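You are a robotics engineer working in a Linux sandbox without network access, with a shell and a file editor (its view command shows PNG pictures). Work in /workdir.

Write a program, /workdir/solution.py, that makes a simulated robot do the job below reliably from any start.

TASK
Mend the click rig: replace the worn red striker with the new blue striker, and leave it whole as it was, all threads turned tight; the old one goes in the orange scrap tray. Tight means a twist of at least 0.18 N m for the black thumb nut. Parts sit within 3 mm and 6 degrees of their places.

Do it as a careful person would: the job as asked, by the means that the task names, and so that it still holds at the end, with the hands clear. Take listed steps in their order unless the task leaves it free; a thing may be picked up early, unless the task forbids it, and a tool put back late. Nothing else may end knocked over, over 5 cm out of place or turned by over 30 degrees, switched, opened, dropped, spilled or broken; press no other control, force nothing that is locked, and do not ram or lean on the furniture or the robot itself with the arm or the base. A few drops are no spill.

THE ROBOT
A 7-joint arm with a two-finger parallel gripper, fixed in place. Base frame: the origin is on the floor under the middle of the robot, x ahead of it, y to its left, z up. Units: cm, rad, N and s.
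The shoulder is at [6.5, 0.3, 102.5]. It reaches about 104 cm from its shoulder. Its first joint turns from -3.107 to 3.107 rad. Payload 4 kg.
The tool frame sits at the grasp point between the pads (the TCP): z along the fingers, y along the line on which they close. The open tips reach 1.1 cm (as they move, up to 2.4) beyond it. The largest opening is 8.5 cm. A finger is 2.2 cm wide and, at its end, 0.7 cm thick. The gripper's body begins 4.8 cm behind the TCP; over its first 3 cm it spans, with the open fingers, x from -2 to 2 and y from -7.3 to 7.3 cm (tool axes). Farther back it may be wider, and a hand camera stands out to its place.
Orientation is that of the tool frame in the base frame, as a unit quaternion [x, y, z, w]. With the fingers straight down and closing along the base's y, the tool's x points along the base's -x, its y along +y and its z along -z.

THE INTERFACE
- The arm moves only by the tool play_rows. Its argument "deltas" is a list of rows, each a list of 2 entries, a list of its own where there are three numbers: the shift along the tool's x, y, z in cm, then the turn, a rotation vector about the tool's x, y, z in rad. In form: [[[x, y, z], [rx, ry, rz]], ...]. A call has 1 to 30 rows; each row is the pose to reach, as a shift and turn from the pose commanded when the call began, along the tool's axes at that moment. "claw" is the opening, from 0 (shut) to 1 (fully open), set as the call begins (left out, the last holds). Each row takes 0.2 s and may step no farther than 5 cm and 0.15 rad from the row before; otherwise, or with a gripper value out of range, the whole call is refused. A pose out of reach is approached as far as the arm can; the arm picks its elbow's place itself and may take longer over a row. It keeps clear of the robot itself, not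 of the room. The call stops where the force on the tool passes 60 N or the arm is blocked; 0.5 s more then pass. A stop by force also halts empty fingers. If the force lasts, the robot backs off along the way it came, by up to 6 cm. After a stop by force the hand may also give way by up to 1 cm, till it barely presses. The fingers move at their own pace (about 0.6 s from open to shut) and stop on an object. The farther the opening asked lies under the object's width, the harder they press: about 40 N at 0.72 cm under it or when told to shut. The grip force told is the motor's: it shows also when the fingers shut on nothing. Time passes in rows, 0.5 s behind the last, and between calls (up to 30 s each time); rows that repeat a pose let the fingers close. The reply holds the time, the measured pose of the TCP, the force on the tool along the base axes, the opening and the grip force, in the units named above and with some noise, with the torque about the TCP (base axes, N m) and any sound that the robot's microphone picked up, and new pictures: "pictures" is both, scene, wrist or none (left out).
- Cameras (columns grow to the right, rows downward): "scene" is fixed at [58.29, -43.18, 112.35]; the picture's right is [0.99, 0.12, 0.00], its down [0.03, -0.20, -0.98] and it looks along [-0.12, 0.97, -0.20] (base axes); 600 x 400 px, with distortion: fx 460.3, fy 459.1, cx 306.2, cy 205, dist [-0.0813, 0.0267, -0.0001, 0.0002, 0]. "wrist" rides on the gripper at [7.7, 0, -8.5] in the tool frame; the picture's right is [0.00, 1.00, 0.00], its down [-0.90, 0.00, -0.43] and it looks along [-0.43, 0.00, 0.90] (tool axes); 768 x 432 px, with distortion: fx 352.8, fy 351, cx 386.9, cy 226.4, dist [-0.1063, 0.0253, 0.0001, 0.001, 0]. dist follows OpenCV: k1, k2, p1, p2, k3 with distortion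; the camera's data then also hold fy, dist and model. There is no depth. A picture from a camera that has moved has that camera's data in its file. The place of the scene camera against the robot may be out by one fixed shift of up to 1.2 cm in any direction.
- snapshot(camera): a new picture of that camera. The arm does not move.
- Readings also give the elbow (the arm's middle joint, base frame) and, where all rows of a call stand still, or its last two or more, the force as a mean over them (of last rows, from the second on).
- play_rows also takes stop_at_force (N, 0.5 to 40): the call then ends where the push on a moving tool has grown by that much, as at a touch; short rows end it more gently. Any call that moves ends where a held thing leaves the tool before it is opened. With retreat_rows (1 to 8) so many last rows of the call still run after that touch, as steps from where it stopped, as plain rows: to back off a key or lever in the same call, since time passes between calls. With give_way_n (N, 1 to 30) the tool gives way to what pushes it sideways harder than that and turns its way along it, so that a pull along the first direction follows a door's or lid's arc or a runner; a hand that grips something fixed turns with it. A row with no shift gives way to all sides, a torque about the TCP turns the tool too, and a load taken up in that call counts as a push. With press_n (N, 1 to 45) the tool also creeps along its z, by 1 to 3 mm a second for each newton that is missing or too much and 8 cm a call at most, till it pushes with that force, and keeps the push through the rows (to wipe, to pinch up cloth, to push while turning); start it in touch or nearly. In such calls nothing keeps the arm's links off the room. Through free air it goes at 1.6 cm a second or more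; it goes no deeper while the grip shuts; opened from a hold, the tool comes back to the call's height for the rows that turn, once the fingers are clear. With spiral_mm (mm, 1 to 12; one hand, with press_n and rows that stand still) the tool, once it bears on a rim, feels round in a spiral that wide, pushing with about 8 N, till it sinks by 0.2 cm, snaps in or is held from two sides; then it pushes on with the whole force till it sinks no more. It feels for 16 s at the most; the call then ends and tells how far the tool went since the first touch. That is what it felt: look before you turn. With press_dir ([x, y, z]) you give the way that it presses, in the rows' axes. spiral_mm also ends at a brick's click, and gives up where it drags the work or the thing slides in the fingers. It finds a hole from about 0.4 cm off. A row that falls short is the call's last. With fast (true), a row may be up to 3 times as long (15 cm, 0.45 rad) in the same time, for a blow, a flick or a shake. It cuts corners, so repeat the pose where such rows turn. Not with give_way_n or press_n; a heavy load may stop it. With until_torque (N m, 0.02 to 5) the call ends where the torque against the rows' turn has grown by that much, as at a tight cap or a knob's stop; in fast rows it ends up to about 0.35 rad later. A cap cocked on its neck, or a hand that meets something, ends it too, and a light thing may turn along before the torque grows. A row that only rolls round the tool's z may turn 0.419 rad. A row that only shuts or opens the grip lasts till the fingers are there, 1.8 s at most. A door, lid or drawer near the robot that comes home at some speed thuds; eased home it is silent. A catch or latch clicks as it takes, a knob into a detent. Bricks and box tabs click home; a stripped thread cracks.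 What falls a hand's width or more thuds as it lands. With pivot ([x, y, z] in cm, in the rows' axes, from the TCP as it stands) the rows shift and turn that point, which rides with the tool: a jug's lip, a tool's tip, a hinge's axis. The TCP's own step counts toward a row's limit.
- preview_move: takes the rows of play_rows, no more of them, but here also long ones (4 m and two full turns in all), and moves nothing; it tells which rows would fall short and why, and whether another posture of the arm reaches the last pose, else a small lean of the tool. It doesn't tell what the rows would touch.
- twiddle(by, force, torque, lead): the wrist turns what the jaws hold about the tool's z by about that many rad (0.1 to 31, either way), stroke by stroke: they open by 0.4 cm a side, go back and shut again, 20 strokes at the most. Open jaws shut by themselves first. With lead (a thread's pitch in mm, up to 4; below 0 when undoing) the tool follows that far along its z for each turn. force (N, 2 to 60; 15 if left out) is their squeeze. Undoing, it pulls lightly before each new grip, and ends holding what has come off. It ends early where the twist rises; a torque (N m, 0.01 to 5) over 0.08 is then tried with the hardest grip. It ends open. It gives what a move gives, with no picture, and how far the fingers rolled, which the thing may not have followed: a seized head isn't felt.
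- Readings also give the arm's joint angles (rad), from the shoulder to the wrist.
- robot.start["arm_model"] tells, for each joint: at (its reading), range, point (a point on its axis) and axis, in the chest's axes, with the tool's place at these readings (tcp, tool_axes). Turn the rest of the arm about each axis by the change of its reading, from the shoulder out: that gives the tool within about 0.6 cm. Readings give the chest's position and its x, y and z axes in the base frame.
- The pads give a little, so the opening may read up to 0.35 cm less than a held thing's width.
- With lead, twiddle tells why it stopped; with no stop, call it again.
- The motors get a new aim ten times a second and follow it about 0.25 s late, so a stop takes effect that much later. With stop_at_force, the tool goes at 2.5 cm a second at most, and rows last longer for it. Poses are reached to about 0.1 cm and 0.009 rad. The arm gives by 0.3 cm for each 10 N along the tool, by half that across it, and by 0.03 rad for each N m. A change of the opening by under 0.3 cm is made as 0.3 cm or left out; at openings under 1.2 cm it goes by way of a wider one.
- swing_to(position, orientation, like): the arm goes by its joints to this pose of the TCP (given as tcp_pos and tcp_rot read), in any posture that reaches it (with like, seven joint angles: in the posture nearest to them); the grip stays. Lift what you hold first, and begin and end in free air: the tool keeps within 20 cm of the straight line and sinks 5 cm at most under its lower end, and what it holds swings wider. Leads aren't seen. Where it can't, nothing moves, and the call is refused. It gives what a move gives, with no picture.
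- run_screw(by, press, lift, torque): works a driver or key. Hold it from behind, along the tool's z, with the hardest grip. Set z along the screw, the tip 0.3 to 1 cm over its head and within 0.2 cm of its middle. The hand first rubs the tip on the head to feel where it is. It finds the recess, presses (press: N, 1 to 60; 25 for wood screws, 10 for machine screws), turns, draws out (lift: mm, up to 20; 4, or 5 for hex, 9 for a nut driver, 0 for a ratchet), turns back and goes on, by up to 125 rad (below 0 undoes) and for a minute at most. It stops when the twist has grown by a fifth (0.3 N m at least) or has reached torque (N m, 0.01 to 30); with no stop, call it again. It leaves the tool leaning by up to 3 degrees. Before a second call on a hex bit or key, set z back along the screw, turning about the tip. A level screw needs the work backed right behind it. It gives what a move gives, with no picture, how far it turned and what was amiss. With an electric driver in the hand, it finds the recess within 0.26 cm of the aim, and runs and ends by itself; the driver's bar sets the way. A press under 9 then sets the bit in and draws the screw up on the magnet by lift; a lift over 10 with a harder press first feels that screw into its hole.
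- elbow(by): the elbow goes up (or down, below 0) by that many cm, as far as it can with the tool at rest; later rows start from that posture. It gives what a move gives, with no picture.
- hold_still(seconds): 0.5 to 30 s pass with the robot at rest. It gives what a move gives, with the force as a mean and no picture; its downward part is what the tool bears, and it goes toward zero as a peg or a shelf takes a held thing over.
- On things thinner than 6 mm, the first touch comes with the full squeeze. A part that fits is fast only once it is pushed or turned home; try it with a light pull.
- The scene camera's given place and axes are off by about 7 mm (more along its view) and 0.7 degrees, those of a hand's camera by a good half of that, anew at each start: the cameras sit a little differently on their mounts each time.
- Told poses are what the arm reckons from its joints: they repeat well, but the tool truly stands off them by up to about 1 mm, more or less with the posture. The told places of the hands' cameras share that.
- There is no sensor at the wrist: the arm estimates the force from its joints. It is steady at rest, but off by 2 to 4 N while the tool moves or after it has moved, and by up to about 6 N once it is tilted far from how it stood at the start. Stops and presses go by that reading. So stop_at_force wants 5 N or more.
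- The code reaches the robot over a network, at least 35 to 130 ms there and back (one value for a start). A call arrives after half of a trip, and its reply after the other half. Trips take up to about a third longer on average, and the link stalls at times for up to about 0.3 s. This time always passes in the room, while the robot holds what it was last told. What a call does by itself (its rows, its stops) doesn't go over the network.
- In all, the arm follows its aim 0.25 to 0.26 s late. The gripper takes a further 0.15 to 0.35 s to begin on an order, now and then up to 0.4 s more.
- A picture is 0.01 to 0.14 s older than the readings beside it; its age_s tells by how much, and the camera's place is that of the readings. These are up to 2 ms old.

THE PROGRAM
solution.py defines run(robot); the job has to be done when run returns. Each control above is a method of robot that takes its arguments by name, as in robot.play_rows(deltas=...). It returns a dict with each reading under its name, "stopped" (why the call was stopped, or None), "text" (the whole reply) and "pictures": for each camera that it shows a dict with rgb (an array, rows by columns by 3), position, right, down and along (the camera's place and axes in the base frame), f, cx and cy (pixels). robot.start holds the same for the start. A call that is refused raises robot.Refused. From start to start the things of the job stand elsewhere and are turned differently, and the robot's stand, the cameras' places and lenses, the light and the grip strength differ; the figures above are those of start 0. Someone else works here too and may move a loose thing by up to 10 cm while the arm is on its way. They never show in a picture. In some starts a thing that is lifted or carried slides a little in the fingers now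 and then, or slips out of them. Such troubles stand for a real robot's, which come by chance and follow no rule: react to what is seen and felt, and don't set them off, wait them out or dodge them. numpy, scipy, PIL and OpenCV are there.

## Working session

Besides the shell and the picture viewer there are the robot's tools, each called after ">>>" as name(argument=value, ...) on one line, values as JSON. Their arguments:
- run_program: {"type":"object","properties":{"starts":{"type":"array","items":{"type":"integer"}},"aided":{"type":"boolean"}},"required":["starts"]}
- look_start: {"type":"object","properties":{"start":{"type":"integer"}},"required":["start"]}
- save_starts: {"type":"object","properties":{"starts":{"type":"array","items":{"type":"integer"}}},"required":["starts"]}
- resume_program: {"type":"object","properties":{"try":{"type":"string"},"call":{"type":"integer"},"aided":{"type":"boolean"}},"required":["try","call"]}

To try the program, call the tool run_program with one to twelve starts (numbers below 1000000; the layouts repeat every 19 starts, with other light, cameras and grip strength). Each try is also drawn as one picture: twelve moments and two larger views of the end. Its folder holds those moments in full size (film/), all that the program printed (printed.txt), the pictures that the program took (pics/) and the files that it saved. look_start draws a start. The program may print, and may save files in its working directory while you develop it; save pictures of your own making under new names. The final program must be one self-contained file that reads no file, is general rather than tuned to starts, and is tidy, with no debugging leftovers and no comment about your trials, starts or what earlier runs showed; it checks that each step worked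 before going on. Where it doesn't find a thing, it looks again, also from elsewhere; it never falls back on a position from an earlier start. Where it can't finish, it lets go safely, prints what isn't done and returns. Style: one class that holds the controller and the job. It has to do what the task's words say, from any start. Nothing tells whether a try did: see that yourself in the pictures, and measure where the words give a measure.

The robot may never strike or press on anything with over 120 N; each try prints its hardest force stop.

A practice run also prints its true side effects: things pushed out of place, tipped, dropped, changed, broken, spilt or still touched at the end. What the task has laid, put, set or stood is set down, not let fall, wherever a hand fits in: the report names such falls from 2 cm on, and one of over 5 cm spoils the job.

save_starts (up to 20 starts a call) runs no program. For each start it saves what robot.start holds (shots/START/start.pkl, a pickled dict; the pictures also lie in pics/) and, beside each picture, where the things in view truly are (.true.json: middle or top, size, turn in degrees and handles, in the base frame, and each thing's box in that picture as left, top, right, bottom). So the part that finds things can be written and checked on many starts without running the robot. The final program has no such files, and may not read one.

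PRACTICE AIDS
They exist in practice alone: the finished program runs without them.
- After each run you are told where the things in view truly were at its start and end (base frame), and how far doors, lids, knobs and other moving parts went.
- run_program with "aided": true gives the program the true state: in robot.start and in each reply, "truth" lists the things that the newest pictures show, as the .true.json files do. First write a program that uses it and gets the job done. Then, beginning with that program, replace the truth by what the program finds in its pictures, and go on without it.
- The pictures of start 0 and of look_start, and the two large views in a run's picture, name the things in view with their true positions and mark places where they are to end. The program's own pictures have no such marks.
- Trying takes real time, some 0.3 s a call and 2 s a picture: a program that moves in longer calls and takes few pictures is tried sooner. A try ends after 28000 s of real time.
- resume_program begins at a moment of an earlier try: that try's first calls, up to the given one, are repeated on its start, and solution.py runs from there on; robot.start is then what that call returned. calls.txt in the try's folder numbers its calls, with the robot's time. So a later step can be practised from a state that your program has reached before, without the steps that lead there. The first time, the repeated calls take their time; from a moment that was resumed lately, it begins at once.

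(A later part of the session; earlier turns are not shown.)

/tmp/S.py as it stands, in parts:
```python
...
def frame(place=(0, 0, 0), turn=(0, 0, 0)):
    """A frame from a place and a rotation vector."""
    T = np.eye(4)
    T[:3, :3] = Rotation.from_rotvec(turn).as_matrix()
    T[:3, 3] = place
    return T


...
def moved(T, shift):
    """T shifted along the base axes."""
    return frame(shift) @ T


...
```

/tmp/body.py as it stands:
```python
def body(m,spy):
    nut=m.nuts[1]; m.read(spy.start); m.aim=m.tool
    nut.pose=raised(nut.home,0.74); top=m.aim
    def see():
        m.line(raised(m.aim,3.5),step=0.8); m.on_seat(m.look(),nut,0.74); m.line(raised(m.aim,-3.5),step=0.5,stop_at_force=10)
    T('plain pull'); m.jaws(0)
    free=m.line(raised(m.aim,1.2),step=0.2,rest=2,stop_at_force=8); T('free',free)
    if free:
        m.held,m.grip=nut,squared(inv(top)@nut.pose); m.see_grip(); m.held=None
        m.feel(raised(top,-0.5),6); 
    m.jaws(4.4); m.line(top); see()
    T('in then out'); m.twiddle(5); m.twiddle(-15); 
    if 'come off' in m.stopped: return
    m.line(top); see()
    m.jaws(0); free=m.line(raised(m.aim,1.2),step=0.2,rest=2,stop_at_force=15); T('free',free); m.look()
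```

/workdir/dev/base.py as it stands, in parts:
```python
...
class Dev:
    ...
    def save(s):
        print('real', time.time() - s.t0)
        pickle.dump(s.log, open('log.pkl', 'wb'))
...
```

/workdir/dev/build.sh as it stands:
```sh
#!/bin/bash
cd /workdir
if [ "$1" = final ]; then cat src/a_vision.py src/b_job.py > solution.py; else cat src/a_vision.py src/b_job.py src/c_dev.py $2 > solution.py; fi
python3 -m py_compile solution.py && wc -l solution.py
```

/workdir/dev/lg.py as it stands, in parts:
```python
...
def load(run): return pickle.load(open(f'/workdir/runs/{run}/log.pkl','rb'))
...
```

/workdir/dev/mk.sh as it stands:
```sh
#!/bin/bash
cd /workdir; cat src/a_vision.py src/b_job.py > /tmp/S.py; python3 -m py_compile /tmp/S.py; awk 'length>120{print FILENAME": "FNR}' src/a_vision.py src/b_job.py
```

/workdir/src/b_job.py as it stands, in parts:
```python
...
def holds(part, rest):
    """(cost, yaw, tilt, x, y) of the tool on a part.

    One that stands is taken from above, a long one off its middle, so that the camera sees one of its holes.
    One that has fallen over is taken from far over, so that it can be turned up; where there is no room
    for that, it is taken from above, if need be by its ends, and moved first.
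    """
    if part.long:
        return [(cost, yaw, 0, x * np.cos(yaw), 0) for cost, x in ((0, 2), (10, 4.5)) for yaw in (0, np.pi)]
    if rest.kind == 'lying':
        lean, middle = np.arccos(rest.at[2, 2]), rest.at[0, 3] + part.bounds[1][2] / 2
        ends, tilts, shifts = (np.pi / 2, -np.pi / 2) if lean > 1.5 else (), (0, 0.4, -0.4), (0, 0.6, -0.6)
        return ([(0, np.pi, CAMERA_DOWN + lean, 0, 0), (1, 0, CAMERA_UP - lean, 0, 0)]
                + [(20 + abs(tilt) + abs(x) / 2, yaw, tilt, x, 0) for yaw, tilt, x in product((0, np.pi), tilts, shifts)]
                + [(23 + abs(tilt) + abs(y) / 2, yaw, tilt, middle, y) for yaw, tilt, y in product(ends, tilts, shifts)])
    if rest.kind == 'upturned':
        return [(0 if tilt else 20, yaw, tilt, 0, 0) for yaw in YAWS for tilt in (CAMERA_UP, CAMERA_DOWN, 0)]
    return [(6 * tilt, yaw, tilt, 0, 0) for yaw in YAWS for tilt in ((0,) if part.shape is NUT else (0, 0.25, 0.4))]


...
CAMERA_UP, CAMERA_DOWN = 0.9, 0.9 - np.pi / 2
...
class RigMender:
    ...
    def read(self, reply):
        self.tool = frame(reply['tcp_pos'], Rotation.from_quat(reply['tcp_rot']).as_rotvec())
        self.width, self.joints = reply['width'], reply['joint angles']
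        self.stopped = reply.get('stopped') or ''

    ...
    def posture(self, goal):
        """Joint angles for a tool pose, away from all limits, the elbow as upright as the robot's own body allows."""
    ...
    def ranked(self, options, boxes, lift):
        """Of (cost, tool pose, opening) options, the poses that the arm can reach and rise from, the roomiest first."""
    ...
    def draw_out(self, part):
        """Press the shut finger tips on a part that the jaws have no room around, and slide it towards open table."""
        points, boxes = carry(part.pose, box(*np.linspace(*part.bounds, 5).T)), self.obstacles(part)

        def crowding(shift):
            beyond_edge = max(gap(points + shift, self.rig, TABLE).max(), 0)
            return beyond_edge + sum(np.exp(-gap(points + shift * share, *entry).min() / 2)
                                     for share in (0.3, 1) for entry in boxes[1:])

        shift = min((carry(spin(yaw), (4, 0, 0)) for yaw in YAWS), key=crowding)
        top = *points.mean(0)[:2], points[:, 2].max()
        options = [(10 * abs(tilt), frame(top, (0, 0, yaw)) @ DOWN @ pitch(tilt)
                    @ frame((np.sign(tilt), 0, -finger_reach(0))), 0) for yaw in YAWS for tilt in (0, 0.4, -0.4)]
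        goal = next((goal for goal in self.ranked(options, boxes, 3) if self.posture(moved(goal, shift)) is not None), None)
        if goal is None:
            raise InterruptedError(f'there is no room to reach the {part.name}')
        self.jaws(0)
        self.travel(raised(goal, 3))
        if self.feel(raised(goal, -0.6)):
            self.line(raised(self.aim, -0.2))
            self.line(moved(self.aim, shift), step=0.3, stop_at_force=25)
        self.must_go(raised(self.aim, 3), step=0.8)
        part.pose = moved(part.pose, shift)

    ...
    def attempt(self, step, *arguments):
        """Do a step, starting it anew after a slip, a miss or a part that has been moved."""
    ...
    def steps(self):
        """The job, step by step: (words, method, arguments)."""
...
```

>>> resume_program(try="042_start112", call=333, aided=true)

```text
start 112: the program ran to its end; ended at 967 s after 37 calls; force stops 0; side effects: none; picture: runs/043_start112/film.png
truly, at the start (base frame, cm): new blue striker middle [82.4, 13.8, 79.0], turned -45.0 degrees; blue striker middle [65.1, 25.4, 82.4], turned -45.0 degrees; orange buffer middle [62.9, 27.6, 85.5], turned -45.0 degrees; orange buffer middle [65.1, 25.4, 85.5], turned -45.0 degrees; white coil block middle [64.0, 26.5, 87.7], turned -45.0 degrees; yellow clamp bar middle [64.0, 26.5, 89.3], turned -45.0 degrees; black thumb nut middle [57.8, 32.7, 90.4], turned -45.0 degrees; black thumb nut middle [70.2, 20.3, 90.4], turned -45.0 degrees; worn red striker middle [62.9, 27.6, 82.4], turned -45.0 degrees; orange scrap tray top [48.4, 47.7, 75.4], turned -45.0 degrees; right mouse button middle [63.9, 29.0, 78.9], turned to -0.0 degrees (shut 0.0, open 1.0); scroll wheel middle [64.6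, 27.2, 78.6], turned to -0.0 degrees (shut 0.0, open 360.0); left mouse button middle [66.5, 26.4, 78.9], turned to -0.0 degrees (shut 0.0, open 1.0); finished mouse middle [67.1, 29.6, 78.1], turned -45.0 degrees; white palm cover middle [69.8, 32.3, 78.6], turned -45.0 degrees; orange scrap tray middle [48.4, 47.7, 76.2], turned -45.0 degrees
truly, at the end (base frame, cm): new blue striker middle [62.9, 27.6, 82.4], turned -39.0 degrees; blue striker middle [65.1, 25.4, 82.4], turned -45.0 degrees; orange buffer middle [62.9, 27.6, 85.5], turned -45.0 degrees; orange buffer middle [65.1, 25.4, 85.5], turned -45.0 degrees; white coil block middle [64.1, 26.6, 87.7], turned -45.0 degrees; yellow clamp bar middle [64.1, 26.5, 89.3], turned -45.0 degrees; black thumb nut middle [38.8, 35.3, 75.8], turned 31.0 degrees; black thumb nut middle [68.7, 5.7, 75.8], turned -16.0 degrees; worn red striker middle [47.2, 47.7, 76.2], turned -90.0 degrees; orange scrap tray top [48.4, 47.7, 75.4], turned -45.0 degrees; yellow speed button middle [66.4, 28.9, 79.6], slid to -0.0 (shut 0.0, open 0.1); left mouse button middle [66.5, 26.4, 78.9], turned to -0.0 degrees (shut 0.0, open 1.0); scroll wheel middle [64.6, 27.2, 78.6], turned to -0.0 degrees (shut 0.0, open 360.0); right mouse button middle [63.9, 29.0, 78.9], turned to -0.0 degrees (shut 0.0, open 1.0); frosted light guide middle [67.8, 30.3, 79.0], turned -45.0 degrees; yellow thumb button middle [68.4, 26.5, 78.4], slid to -0.0 (shut 0.0, open 0.1)
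truly, parts that move: right mouse button turns from 0 (shut) to 1 (open) degrees: -0 at the start, -0 to -0 on the way, -0 at the end; scroll wheel turns from 0 (shut) to 360 (open) degrees: -0 at the start, -0 to -0 on the way, -0 at the end; left mouse button turns from 0 (shut) to 1 (open) degrees: -0 at the start, -0 to -0 on the way, -0 at the end; yellow speed button slides from 0 (shut) to 1 (open) mm: -0 at the start, -0 to -0 on the way, -0 at the end; yellow thumb button slides from 0 (shut) to 1 (open) mm: -0 at the start, -0 to -0 on the way, -0 at the end
trying again: there was no room to take the clamp bar
put on the clamp bar
```

```bash
cd /workdir; grep -v "fit m" runs/043_start112/trace.txt | cut -c1-200 | head -50
```

```text
=== step 0 put_on clamp bar call 0
--- find clamp bar
[1] swing t=896.4 [ 2.02 -4.02 24.03] y-0.2 w=3.39 Fz=-0.5  
[2] hold_ t=897.5 [ 2.01 -4.   24.  ] y-0.2 w=3.39 Fz=-0.5 seconds=0.50 
[3] snap wrist
    sight clamp bar standing [ 0.54 -7.59  0.  ] y4.5 up1.000 
--- pick clamp bar
[4] play_ t=900.0 [ 2.01 -4.   24.02] y-0.2 w=0.0 Fz=-0.3 claw=0.00 
[5] swing t=909.0 [ 0.53 -7.65 22.71] y164.9 w=0.0 Fz=-0.2  
[6] play_ t=911.6 [ 0.51 -7.69  5.9 ] y164.9 w=0.0 Fz=-1.7  
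[7] play_ t=915.9 [ 0.53 -7.53  2.99] y164.9 w=0.0 Fz=4.1 stop_at_force=6.00 stopped in row 18 TOUCH
[8] play_ t=916.8 [ 0.53 -7.54  2.99] y164.9 w=0.0 Fz=4.8  
[9] play_ t=920.4 [ -0.49 -11.37   3.01] y164.9 w=0.0 Fz=6.1 stop_at_force=25.00 
[10] play_ t=922.0 [ -0.45 -11.44   5.82] y164.9 w=0.0 Fz=-0.2  
!!! pick: there was no room to take the clamp bar
--- regroup 
[11] play_ t=923.2 [ -0.45 -11.45   5.8 ] y164.9 w=3.39 Fz=0.2 claw=0.40 
[12] play_ t=924.8 [ -0.44 -11.46   7.8 ] y164.9 w=3.39 Fz=-1.0 stop_at_force=20.00 
--- find clamp bar
[13] play_ t=926.5 [ -0.54 -11.49  22.75] y164.9 w=3.39 Fz=-1.3  
[14] swing t=935.5 [  1.48 -11.49  24.02] y0.2 w=3.39 Fz=-0.5  
[15] hold_ t=936.5 [  1.48 -11.49  24.03] y0.2 w=3.39 Fz=-0.4 seconds=0.50 
[16] snap wrist
    sight clamp bar standing [ -0.42 -11.4    0.  ] y2.8 up1.000 err [ 0.   -0.06 -0.04] tilt 180
--- pick clamp bar
[17] play_ t=938.0 [  1.48 -11.49  24.03] y0.2 w=4.0 Fz=-0.4 claw=0.47 
[18] swing t=938.9 [  1.56 -11.27  22.72] y3.0 w=4.0 Fz=0.2  
[19] play_ t=941.3 [  1.56 -11.32   7.01] y2.9 w=4.0 Fz=0.8  
[20] snap wrist
    sight clamp bar standing [ -0.43 -11.4    0.  ] y2.8 up1.000 err [-0.01 -0.06 -0.04] tilt 180
[21] play_ t=942.7 [  1.56 -11.27   6.18] y2.9 w=4.0 Fz=-0.3  
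[22] play_ t=945.7 [  1.53 -11.33   2.47] y2.9 w=4.0 Fz=0.0 stop_at_force=10.00 
[23] play_ t=946.9 [  1.53 -11.33   2.49] y3.0 w=2.4 Fz=0.5 claw=0.00 
[24] snap wrist
    grip True [-1.99  0.02  2.48] p0.1 err [-0.11 -0.05 -0.02] tilt 180
[25] play_ t=948.5 [  1.6  -11.28   3.56] y2.9 w=2.4 Fz=-1.9 stop_at_force=20.00 
--- seat clamp bar
[26] preview 12 every row is in reach
[27] preview 12 every row is in reach
[28] play_ t=949.9 [  1.6  -11.3    5.99] y2.9 w=2.4 Fz=0.2  
[29] play_ t=952.8 [ 2.04 -0.01 21.2 ] y0.0 w=2.4 Fz=-0.9  
[30] snap wrist
    grip True [-1.99  0.04  2.48] p0.1 err [-0.1  -0.03 -0.01] tilt 180
[31] play_ t=955.1 [ 1.99  0.05 19.29] y0.0 w=2.4 Fz=-0.6 stop_at_force=10.00 
[32] play_ t=961.7 [ 2.02  0.1  16.52] y0.0 w=2.4 Fz=0.6 stop_at_force=6.00 
[33] play_ t=963.0 [ 2.03  0.09 16.52] y-0.1 w=2.4 Fz=0.5 stop_at_force=6.00 stopped in row 4 TOUCH
[34] snap wrist
    grip True [-1.98  0.04  2.48] p0.1 err [-0.1  -0.06  0.  ] tilt 180
--- release 
[35] play_ t=964.5 [ 2.03  0.09 16.52] y-0.1 w=4.0 Fz=0.5 claw=0.47 
```

```bash
cd /workdir/dev; grep -n "snap" ../runs/042_start112/trace.txt | tail -12 | tr '\n' ' '; cat > t23.py <<'E'
from off import *
from PIL import Image
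a,_=pickle.load(open('/workdir/runs/042_start112/log.pkl','rb')); b,_=pickle.load(open('/workdir/runs/043_start112/log.pkl','rb'))
n=[k for k in range(312,330) if a[k][0]=='snapshot']
g=lambda l,k:l[k][2]['pictures']['wrist']['rgb']
Image.fromarray(np.vstack([np.hstack([g(a,n[0]),g(a,n[1])]),np.hstack([g(b,16),g(b,20)])])).save('/tmp/a.png')
E
python3 t23.py
```

```text
566:[299] snap wrist 576:[305] snap wrist 583:[309] snap wrist 591:[312] snap wrist 599:[316] snap wrist 606:[320] snap wrist 612:[324] snap wrist 632:[336] snap wrist 649:[341] snap wrist 660:[346] snap wrist 671:[351] snap wrist 682:[356] snap wrist 
```

View /tmp/a.png

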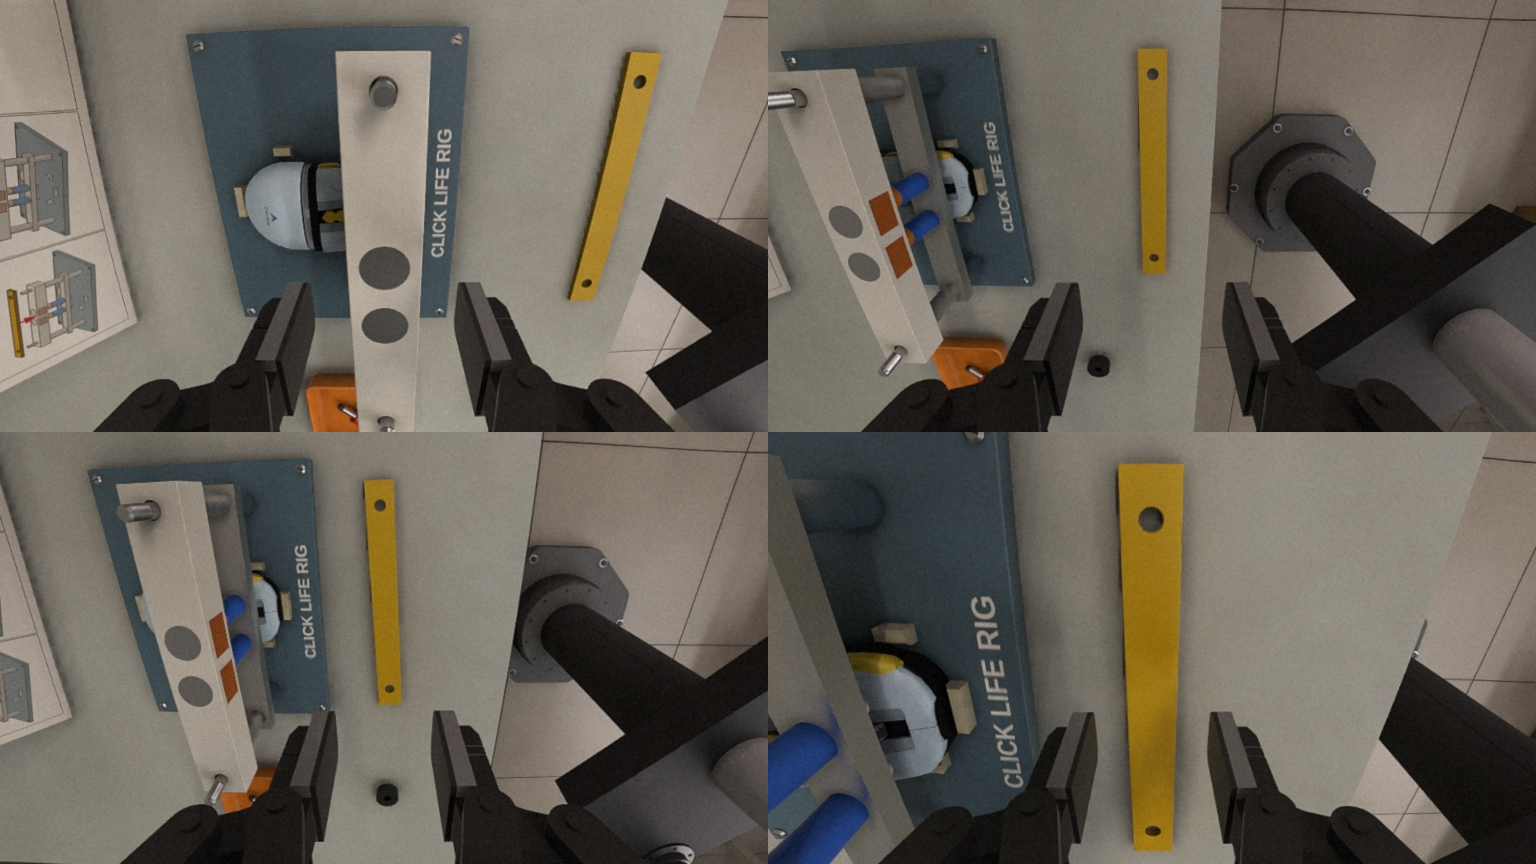

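```bash
cd /workdir; python3 - <<'E'
p='src/b_job.py'; s=open(p).read()
def sub(a,b):
    global s
    assert s.count(a)==1,(s.count(a),a); s=s.replace(a,b)
sub('''        ends, tilts, shifts = (np.pi / 2, -np.pi / 2) if lean > 1.5 else (), (0, 0.4, -0.4), (0, 0.6, -0.6)
        return ([(0, np.pi, CAMERA_DOWN + lean, 0, 0), (1, 0, CAMERA_UP - lean, 0, 0)]
                + [(20 + abs(tilt) + abs(x) / 2, yaw, tilt, x, 0) for yaw, tilt, x in product((0, np.pi), tilts, shifts)]
                + [(23 + abs(tilt) + abs(y) / 2, yaw, tilt, middle, y) for yaw, tilt, y in product(ends, tilts, shifts)])
''','''        ways = [(0, np.pi, CAMERA_DOWN + lean, 0, 0), (1, 0, CAMERA_UP - lean, 0, 0)]
        for yaw, tilt, shift in product((0, np.pi), (0, 0.4, -0.4), (0, 0.6, -0.6)):
            cost = 20 + abs(tilt) + abs(shift) / 2
            ways.append((cost, yaw, tilt, shift, 0))
            if lean > 1.5:
                ways.append((cost + 3, yaw + np.pi / 2, tilt, middle, shift))
        return ways
''')
sub('''        goal = next((goal for goal in self.ranked(options, boxes, 3) if self.posture(moved(goal, shift)) is not None), None)
''','''        goals = (goal for goal in self.ranked(options, boxes, 3) if self.posture(moved(goal, shift)) is not None)
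        goal = next(goals, None)
''')
open(p,'w').write(s)
E
dev/mk.sh; grep -v "fit m" runs/042_start115/trace.txt | tail -12 | cut -c1-200; cat > dev/r115.py <<'E'
def body(m, spy):
    m.read(spy.start); m.aim = m.tool; m.worn.pose = m.rig @ frame((26, 12, 4))
    for words, step, args in m.steps()[7:8]: m.attempt(step, *args); print(words)
E
cd dev; python3 res.py 042_start115 7 r115.py
```

```text
[222] snap wrist
    sight worn striker None
[223] swing t=701.5 [24.01 -6.03 28.99] y0.2 w=8.53 Fz=-0.3  
[224] play_ t=702.3 [24.   -6.04 29.  ] y0.2 w=8.53 Fz=-0.4 claw=1.00 
[225] hold_ t=703.4 [24.   -6.04 29.  ] y0.2 w=8.53 Fz=-0.4 seconds=0.50 
[226] snap wrist
    sight worn striker lying [27.11 11.19 -0.  ] y-57.6 up0.000 err [-0.04  0.02 -0.02] tilt 90
--- pick worn striker
!!! pick: there is no room to take the worn striker
--- regroup 
!!! refused play_rows: 1.0035294117647058 is not a number from 0 to 1
[227] swing t=707.5 [ -0.03 -10.02  28.04] y0.2 w=8.53 Fz=-1.0  
resume at call 150
```

>>> resume_program(try="042_start115", call=174, aided=true)

```text
start 115: the program ran to its end; ended at 711 s after 31 calls; force stops 0; side effects: none; picture: runs/044_start115/film.png
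truly, at the start (base frame, cm): new blue striker middle [58.0, -43.5, 79.0], turned -90.0 degrees; blue striker middle [54.0, -23.1, 82.4], turned -90.0 degrees; orange buffer middle [54.0, -19.9, 85.5], turned -90.0 degrees; orange buffer middle [54.0, -23.1, 85.5], turned -90.0 degrees; white coil block middle [54.0, -21.5, 87.7], turned -90.0 degrees; yellow clamp bar middle [54.0, -21.5, 89.3], turned -90.0 degrees; black thumb nut middle [54.0, -12.7, 90.4], turned -90.0 degrees; black thumb nut middle [54.0, -30.3, 90.4], turned -90.0 degrees; worn red striker middle [54.0, -19.9, 82.4], turned -90.0 degrees; orange scrap tray top [58.0, 4.5, 75.4], turned -90.0 degrees
truly, at the end (base frame, cm): new blue striker middle [58.0, -43.5, 79.0], turned -90.0 degrees; blue striker middle [54.0, -23.1, 82.4], turned -90.0 degrees; orange buffer middle [42.5, -6.5, 75.7], turned -90.0 degrees; orange buffer middle [54.0, -23.1, 85.5], turned -90.0 degrees; white coil block middle [42.6, -21.5, 76.3], turned -90.0 degrees; yellow clamp bar middle [35.5, -21.5, 75.3], turned -90.0 degrees; black thumb nut middle [42.6, 2.4, 75.8], turned -17.0 degrees; black thumb nut middle [42.6, -39.4, 75.8], turned -63.0 degrees; worn red striker middle [58.0, 4.8, 76.2], turned 31.0 degrees; orange scrap tray top [58.0, 4.5, 75.4], turned -90.0 degrees; orange scrap tray middle [58.0, 4.5, 76.2], turned -90.0 degrees; right mouse button middle [55.7, -19.7, 78.9], turned to -0.0 degrees (shut 0.0, open 1.0); white palm cover middle [62.2, -21.5, 78.6], turned -90.0 degrees; scroll wheel middle [54.9, -21.5, 78.6], turned to -0.0 degrees (shut 0.0, open 360.0); finished mouse middle [58.4, -21.5, 78.1], turned -90.0 degrees; left mouse button middle [55.7, -23.3, 78.9], turned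 to -0.0 degrees (shut 0.0, open 1.0)
truly, parts that move: left mouse button turns from 0 (shut) to 1 (open) degrees: -0 at the start, -0 to -0 on the way, -0 at the end; scroll wheel turns from 0 (shut) to 360 (open) degrees: -0 at the start, -0 to -0 on the way, -0 at the end; right mouse button turns from 0 (shut) to 1 (open) degrees: -0 at the start, -0 to -0 on the way, -0 at the end; yellow thumb button slides from 0 (shut) to 1 (open) mm: -0 at the start, -0 to -0 on the way, -0 at the end; yellow speed button slides from 0 (shut) to 1 (open) mm: -0 at the start, -0 to -0 on the way, -0 at the end
lay the worn striker in the tray
```

```bash
cd /workdir; grep -v "fit m" runs/044_start115/trace.txt | cut -c1-200 | head -60; cat > dev/r105.py <<'E'
def body(m, spy):
    m.read(spy.start); m.aim = m.tool; nut = m.nuts[1]; nut.pose = m.rig @ frame((17, -10.5, 3.5))
    m.attempt(m.take_off, nut); m.attempt(m.screw_on, nut); print('done')
E
grep -v "fit m" runs/042_start105/trace.txt | sed -n '/DROP right/,$p' | head -8;  grep -v "fit m" runs/042_start107/trace.txt | sed -n '/DROP right/,$p' | head -8; cd dev; python3 res.py 042_start105 2 r105.py
```

```text
=== step 0 scrap worn striker call 0
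--- find scrap tray
[1] play_ t=645.9 [-5.73 -4.55 22.74] y6.2 w=3.41 Fz=-2.0  
[2] swing t=647.8 [-24.12   4.08  23.99] y0.2 w=3.41 Fz=-1.7  
[3] hold_ t=648.8 [-24.13   4.07  23.99] y0.2 w=3.41 Fz=-1.8 seconds=0.50 
[4] snap wrist
    sight scrap tray standing [-26.15   4.07   0.  ] y0.1 up1.000 err [-0.16  0.15  0.02] tilt 0
[5] snap wrist
--- find worn striker
[6] swing t=652.2 [20.82  3.09 23.95] y-0.3 w=3.41 Fz=1.4  
[7] hold_ t=653.2 [20.79  3.11 23.97] y-0.3 w=3.41 Fz=1.2 seconds=0.50 
[8] snap wrist
    sight worn striker lying [27.11 11.19 -0.  ] y-59.0 up0.000 err [-0.01  0.02 -0.02] tilt 90
--- pick worn striker
[9] play_ t=655.4 [20.79  3.11 23.96] y-0.3 w=3.41 Fz=1.2 claw=0.40 
[10] swing t=663.2 [26.39  9.18 22.69] y120.6 w=3.41 Fz=-0.8  
[11] play_ t=665.6 [27.87 10.01  7.51] y120.7 w=3.41 Fz=-0.3  
[12] snap wrist
    sight worn striker lying [27.1  11.23  0.  ] y-59.5 up0.000 err [-0.02  0.07 -0.02] tilt 90
[13] play_ t=668.0 [27.79 10.08  6.72] y120.2 w=3.41 Fz=-1.6  
[14] play_ t=671.1 [27.8  10.09  2.51] y120.1 w=3.41 Fz=1.1 stop_at_force=10.00 
[15] play_ t=672.3 [27.81 10.09  2.53] y120.1 w=1.56 Fz=1.3 claw=0.00 
[16] play_ t=673.6 [27.82 10.09  3.48] y120.1 w=1.56 Fz=-1.0 stop_at_force=20.00 
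[17] snap wrist
    grip True [ 2.02 -0.02  5.49] p38.5 err [ 0.04  0.01 -0.14] tilt 90
[18] preview 18 would fall short: row 1 (row 1: joint 4 at its end (1 is at the shoulder); short by 5.7 cm and 0.0 rad; another posture of the arm reaches the last pose)
[19] play_ t=676.4 [26.16  9.03 25.17] y120.4 w=1.56 Fz=-0.6  
[20] swing t=693.4 [-28.31   2.76  25.05] y30.2 w=1.56 Fz=-0.2  
[21] play_ t=696.2 [-28.3    2.77   6.46] y30.2 w=1.56 Fz=0.3  
[22] snap wrist
[23] play_ t=698.3 [-28.31   2.81   3.99] y30.2 w=1.56 Fz=-0.9 stop_at_force=10.00 
[24] play_ t=700.5 [-28.28   2.78   2.9 ] y30.2 w=1.56 Fz=1.4 stop_at_force=5.00 stopped in row 8 TOUCH
--- release 
[25] play_ t=701.8 [-28.28   2.78   2.9 ] y30.2 w=3.35 Fz=1.1 claw=0.40 
[26] play_ t=704.0 [-28.31   2.77   7.89] y30.0 w=3.35 Fz=-2.0  
--- find scrap tray
[27] play_ t=705.7 [-28.31   2.75  22.72] y30.1 w=3.35 Fz=-1.7  
[28] swing t=709.3 [-24.07   4.12  24.02] y0.2 w=3.35 Fz=0.1  
[29] hold_ t=710.4 [-24.08   4.1   24.  ] y0.2 w=3.35 Fz=0.0 seconds=0.50 
[30] snap wrist
    sight scrap tray standing [-26.13   4.07   0.  ] y0.1 up1.000 err [-0.14  0.15  0.02] tilt 0
[31] snap wrist
>>> DROP right thumb nut [ 17.96 -11.43   3.55]
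[103] play_ t=562.5 [ 17.91 -11.45   6.24] y-119.6 w=3.37 Fz=0.6 claw=0.40 
[104] play_ t=563.7 [ 17.9  -11.46   6.23] y-119.6 w=0.0 Fz=0.6 claw=0.00 
!!! park: the right thumb nut slipped out of the fingers
--- regroup 
[105] play_ t=565.1 [ 17.9  -11.46   6.24] y-119.6 w=3.4 Fz=0.6 claw=0.40 
[106] play_ t=566.6 [ 17.94 -11.46   8.21] y-119.6 w=3.4 Fz=-1.8 stop_at_force=20.00 
--- find right thumb nut
>>> DROP right thumb nut [ 16.82 -10.06   3.48]
[83] play_ t=535.0 [ 18.06 -11.49   6.22] y-135.1 w=3.4 Fz=0.5 claw=0.40 
[84] play_ t=536.4 [ 18.06 -11.49   6.23] y-135.1 w=0.0 Fz=0.5 claw=0.00 
!!! park: the right thumb nut slipped out of the fingers
--- regroup 
[85] play_ t=537.7 [ 18.06 -11.49   6.22] y-135.1 w=3.4 Fz=0.5 claw=0.40 
[86] play_ t=539.5 [ 18.05 -11.53   8.19] y-135.1 w=3.4 Fz=-0.7 stop_at_force=20.00 
--- find right thumb nut
resume at call 84
```

>>> resume_program(try="042_start105", call=106, aided=true)

```text
start 105: the program ran to its end; ended at 848 s after 49 calls; force stops 0; side effects: none; picture: runs/045_start105/film.png
truly, at the start (base frame, cm): new blue striker middle [64.7, 31.5, 79.0], turned -45.0 degrees; blue striker middle [47.4, 43.1, 82.4], turned -45.0 degrees; orange buffer middle [45.2, 45.3, 85.5], turned -45.0 degrees; orange buffer middle [47.4, 43.1, 85.5], turned -45.0 degrees; white coil block middle [46.3, 44.2, 87.7], turned -45.0 degrees; yellow clamp bar middle [46.3, 44.2, 89.3], turned -45.0 degrees; black thumb nut middle [40.1, 50.4, 90.4], turned -45.0 degrees; black thumb nut middle [52.5, 38.0, 90.4], turned -45.0 degrees; worn red striker middle [45.2, 45.3, 82.4], turned -45.0 degrees; orange scrap tray top [34.6, 58.5, 75.4], turned -125.0 degrees; left mouse button middle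 [48.8, 44.1, 78.9], turned to -0.0 degrees (shut 0.0, open 1.0); yellow speed button middle [48.7, 46.6, 79.6], slid to -0.0 (shut 0.0, open 0.1); right mouse button middle [46.2, 46.7, 78.9], turned to -0.0 degrees (shut 0.0, open 1.0); finished mouse middle [49.4, 47.3, 78.1], turned -45.0 degrees; white palm cover middle [52.1, 50.0, 78.6], turned -45.0 degrees
truly, at the end (base frame, cm): new blue striker middle [64.7, 31.5, 79.0], turned -45.0 degrees; blue striker middle [47.4, 43.1, 82.4], turned -45.0 degrees; orange buffer middle [45.2, 45.3, 85.5], turned -45.0 degrees; orange buffer middle [47.4, 43.1, 85.5], turned -45.0 degrees; white coil block middle [46.3, 44.2, 87.7], turned -45.0 degrees; yellow clamp bar middle [46.3, 44.2, 89.3], turned -45.0 degrees; black thumb nut middle [21.2, 53.1, 75.8], turned 90.0 degrees; black thumb nut middle [52.5, 38.0, 90.4], turned -84.0 degrees; worn red striker middle [45.2, 45.3, 82.4], turned -45.0 degrees; orange scrap tray top [34.6, 58.5, 75.4], turned -125.0 degrees; left mouse button middle [48.8, 44.1, 78.9], turned to -0.0 degrees (shut 0.0, open 1.0); yellow thumb button middle [50.7, 44.2, 78.4], slid to -0.0 (shut 0.0, open 0.1); yellow speed button middle [48.7, 46.6, 79.6], slid to -0.0 (shut 0.0, open 0.1); scroll wheel middle [47.0, 44.8, 78.6], turned to -0.0 degrees (shut 0.0, open 360.0); frosted light guide middle [50.1, 48.0, 79.0], turned -45.0 degrees; right mouse button middle [46.2, 46.7, 78.9], turned to -0.0 degrees (shut 0.0, open 1.0)
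truly, parts that move: left mouse button turns from 0 (shut) to 1 (open) degrees: -0 at the start, -0 to -0 on the way, -0 at the end; yellow speed button slides from 0 (shut) to 1 (open) mm: -0 at the start, -0 to -0 on the way, -0 at the end; right mouse button turns from 0 (shut) to 1 (open) degrees: -0 at the start, -0 to -0 on the way, -0 at the end; yellow thumb button slides from 0 (shut) to 1 (open) mm: -0 at the start, -0 to -0 on the way, -0 at the end; scroll wheel turns from 0 (shut) to 360 (open) degrees: -0 at the start, -0 to -0 on the way, -0 at the end
done
```

```bash
cd /workdir; grep -v "fit m" runs/045_start105/trace.txt | cut -c1-200 | grep -v preview | head -70; cd dev; python3 res.py 042_start107 2 r105.py
```

```text
=== step 0 take_off right thumb nut call 0
--- find right thumb nut
[1] play_ t=568.3 [ 17.92 -11.48  22.78] y-119.6 w=3.4 Fz=-1.3  
[2] swing t=580.1 [ 18.94 -10.52  23.96] y0.1 w=3.4 Fz=0.7  
[3] hold_ t=581.1 [ 18.94 -10.52  23.96] y0.1 w=3.4 Fz=0.7 seconds=0.50 
[4] snap wrist
    sight right thumb nut lying [ 17.66 -12.04  -0.  ] y-99.9 up0.752 err [-0.06 -0.01  0.  ] tilt 42
--- pick right thumb nut
[5] play_ t=584.8 [ 18.94 -10.52  23.96] y0.1 w=4.39 Fz=0.7 claw=0.52 
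[6] swing t=589.5 [ 17.63 -12.11  22.71] y79.8 w=4.39 Fz=0.4  
[7] play_ t=592.1 [ 17.68 -12.1    6.07] y80.3 w=4.39 Fz=0.9  
[8] snap wrist
    sight right thumb nut lying [ 17.65 -12.05   0.  ] y-95.9 up0.752 err [-0.09 -0.02  0.  ] tilt 42
[9] play_ t=593.8 [ 17.62 -12.11   5.3 ] y84.2 w=4.39 Fz=0.7  
[10] play_ t=596.1 [ 17.6  -12.15   2.57] y84.1 w=4.39 Fz=0.6 stop_at_force=10.00 
[11] play_ t=598.0 [ 17.62 -12.1    2.6 ] y84.1 w=2.55 Fz=1.0 claw=0.00 
[12] play_ t=599.4 [ 17.61 -12.16   3.61] y84.1 w=2.55 Fz=-1.2 stop_at_force=20.00 
--- park right thumb nut
[16] play_ t=600.9 [ 17.64 -12.15   6.09] y84.1 w=2.55 Fz=-0.7  
[17] play_ t=604.1 [ 18.81 -11.26   5.91] y15.0 w=2.55 Fz=-0.7  
[18] play_ t=605.1 [ 18.81 -11.26   5.6 ] y15.0 w=2.55 Fz=-1.4  
[19] snap wrist
    grip True [0.55 0.04 2.26] p40.1 err [-0.26 -0.04  0.02] tilt 0
[20] play_ t=607.1 [ 19.05 -11.17   3.61] y15.1 w=2.55 Fz=0.6 stop_at_force=10.00 
[21] play_ t=609.3 [ 19.02 -11.18   2.54] y15.1 w=2.55 Fz=1.3 stop_at_force=6.00 stopped in row 8 TOUCH
--- release 
[22] play_ t=610.5 [ 19.02 -11.18   2.53] y15.1 w=4.39 Fz=0.7 claw=0.52 
[23] play_ t=612.2 [ 19.02 -11.21   6.01] y15.1 w=4.39 Fz=-1.9  
=== step 1 screw_on right thumb nut call 23
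--- find right thumb nut
[24] play_ t=614.0 [ 19.03 -11.22  22.69] y15.1 w=4.39 Fz=-1.3  
[25] swing t=616.5 [ 19.96 -11.53  23.94] y0.1 w=4.39 Fz=-0.1  
[26] hold_ t=617.6 [ 19.95 -11.5   23.93] y0.1 w=4.39 Fz=-0.1 seconds=0.50 
[27] snap wrist
    sight right thumb nut standing [ 18.56 -11.46   0.  ] y-165.0 up1.000 err [-0.04 -0.01  0.02] tilt 0
--- pick right thumb nut
[28] play_ t=618.8 [ 19.94 -11.51  23.94] y0.1 w=4.39 Fz=0.0 claw=0.52 
[29] swing t=619.6 [ 18.59 -11.43  22.72] y0.1 w=4.39 Fz=-0.1  
[30] play_ t=622.2 [ 18.53 -11.44   6.18] y-0.0 w=4.39 Fz=-0.4  
[31] snap wrist
    sight right thumb nut standing [ 18.55 -11.46   0.  ] y-165.0 up1.000 err [-0.06 -0.01  0.02] tilt 0
[32] play_ t=623.9 [ 18.54 -11.45   5.43] y0.1 w=4.39 Fz=0.9  
[33] play_ t=626.3 [ 18.54 -11.48   2.7 ] y-0.0 w=4.39 Fz=1.3 stop_at_force=10.00 
[34] play_ t=628.1 [ 18.54 -11.48   2.73] y-0.0 w=2.75 Fz=1.3 claw=0.00 
[35] play_ t=629.5 [ 18.54 -11.42   3.74] y0.1 w=2.75 Fz=-1.0 stop_at_force=20.00 
--- seat right thumb nut
[38] play_ t=630.7 [ 18.57 -11.39   5.89] y0.1 w=2.75 Fz=-0.9  
[39] play_ t=634.1 [ 8.78 -0.03 21.41] y0.1 w=2.75 Fz=-0.5  
[40] snap wrist
    grip True [0.08 0.02 2.7 ] p-0.1 err [-0.05  0.02  0.03] tilt 0
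[41] play_ t=636.2 [ 8.77  0.01 19.51] y0.1 w=2.75 Fz=0.8 stop_at_force=10.00 
[42] play_ t=641.0 [ 8.77  0.03 18.1 ] y0.1 w=2.72 Fz=0.1 stop_at_force=6.00 stopped in row 21 TOUCH
[43] snap wrist
    grip True [0.09 0.01 2.7 ] p-0.1 err [0.02 0.02 0.12] tilt 0
[44] twidd t=704.1 [ 8.85  0.02 17.8 ] y-90.3 w=4.08 Fz=0.0 by=31.00 lead=1.25 force=30.00 torque=0.40 fingers rolled: 14.137
[45] twidd t=765.0 [ 8.78 -0.06 17.64] y-90.5 w=4.01 Fz=1.0 by=31.00 lead=1.25 force=30.00 torque=0.40 fingers rolled: 12.566
[46] twidd t=834.4 [ 8.86 -0.01 17.39] y33.0 w=3.91 Fz=-0.3 by=31.00 lead=1.25 force=30.00 torque=0.40 fingers rolled: 11.222 | stopped: the twist at the wrist rose to the torque asked for
[47] twidd t=846.2 [ 8.86  0.01 17.4 ] y28.7 w=3.91 Fz=0.6 by=31.00 lead=1.25 force=30.00 torque=0.40 fingers rolled: 0.035 | stopped: the twist at the wrist rose to the torque asked for
[48] play_ t=848.0 [ 8.86  0.02 20.89] y28.7 w=3.91 Fz=-0.3  
--- confirm right thumb nut
[49] snap wrist
    on_seat right thumb nut [ 8.8 -0.  14.6] y-0.0 err [-0.04  0.    0.02] tilt 0
resume at call 64
```

>>> resume_program(try="042_start107", call=86, aided=true)

```text
start 107: the program ran to its end; ended at 873 s after 69 calls; force stops 0; side effects: none; picture: runs/046_start107/film.png
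truly, at the start (base frame, cm): new blue striker middle [68.2, 20.9, 79.0], turned -45.0 degrees; blue striker middle [51.0, 32.5, 82.4], turned -45.0 degrees; orange buffer middle [48.7, 34.7, 85.5], turned -45.0 degrees; orange buffer middle [51.0, 32.5, 85.5], turned -45.0 degrees; white coil block middle [49.9, 33.6, 87.7], turned -45.0 degrees; yellow clamp bar middle [49.9, 33.6, 89.3], turned -45.0 degrees; black thumb nut middle [43.6, 39.8, 90.4], turned -45.0 degrees; black thumb nut middle [56.1, 27.4, 90.4], turned -45.0 degrees; worn red striker middle [48.7, 34.7, 82.4], turned -45.0 degrees; orange scrap tray top [34.3, 54.8, 75.4], turned -45.0 degrees; right mouse button middle [49.8, 36.1, 78.9], turned to -0.0 degrees (shut 0.0, open 1.0); left mouse button middle [52.3, 33.5, 78.9], turned to -0.0 degrees (shut 0.0, open 1.0); finished mouse middle [52.9, 36.7, 78.1], turned -45.0 degrees; white palm cover middle [55.7, 39.4, 78.6], turned -45.0 degrees; orange scrap tray middle [34.3, 54.8, 76.2], turned -45.0 degrees
truly, at the end (base frame, cm): new blue striker middle [68.2, 20.9, 79.0], turned -45.0 degrees; blue striker middle [51.0, 32.5, 82.4], turned -45.0 degrees; orange buffer middle [48.7, 34.7, 85.5], turned -45.0 degrees; orange buffer middle [51.0, 32.5, 85.5], turned -45.0 degrees; white coil block middle [49.9, 33.6, 87.7], turned -45.0 degrees; yellow clamp bar middle [49.9, 33.6, 89.3], turned -45.0 degrees; black thumb nut middle [24.7, 42.5, 75.8], turned 42.0 degrees; black thumb nut middle [56.1, 27.4, 90.4], turned 86.0 degrees; worn red striker middle [48.7, 34.7, 82.4], turned -45.0 degrees; orange scrap tray top [34.3, 54.8, 75.4], turned -45.0 degrees; left mouse button middle [52.3, 33.5, 78.9], turned to -0.0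 degrees (shut 0.0, open 1.0); yellow thumb button middle [54.2, 33.6, 78.4], slid to -0.0 (shut 0.0, open 0.1); yellow speed button middle [52.2, 36.0, 79.6], slid to -0.0 (shut 0.0, open 0.1); scroll wheel middle [50.5, 34.2, 78.6], turned to -0.0 degrees (shut 0.0, open 360.0); frosted light guide middle [53.7, 37.4, 79.0], turned -45.0 degrees; right mouse button middle [49.8, 36.1, 78.9], turned to -0.0 degrees (shut 0.0, open 1.0)
truly, parts that move: right mouse button turns from 0 (shut) to 1 (open) degrees: -0 at the start, -0 to -0 on the way, -0 at the end; left mouse button turns from 0 (shut) to 1 (open) degrees: -0 at the start, -0 to -0 on the way, -0 at the end; yellow thumb button slides from 0 (shut) to 1 (open) mm: -0 at the start, -0 to -0 on the way, -0 at the end; scroll wheel turns from 0 (shut) to 360 (open) degrees: -0 at the start, -0 to -0 on the way, -0 at the end; yellow speed button slides from 0 (shut) to 1 (open) mm: -0 at the start, -0 to -0 on the way, -0 at the end
done
```

```bash
cd /workdir; cp -r src dev/src_047; dev/mk.sh; dev/build.sh final; cp solution.py dev/final_047.py
```

```text
1542 solution.py
```

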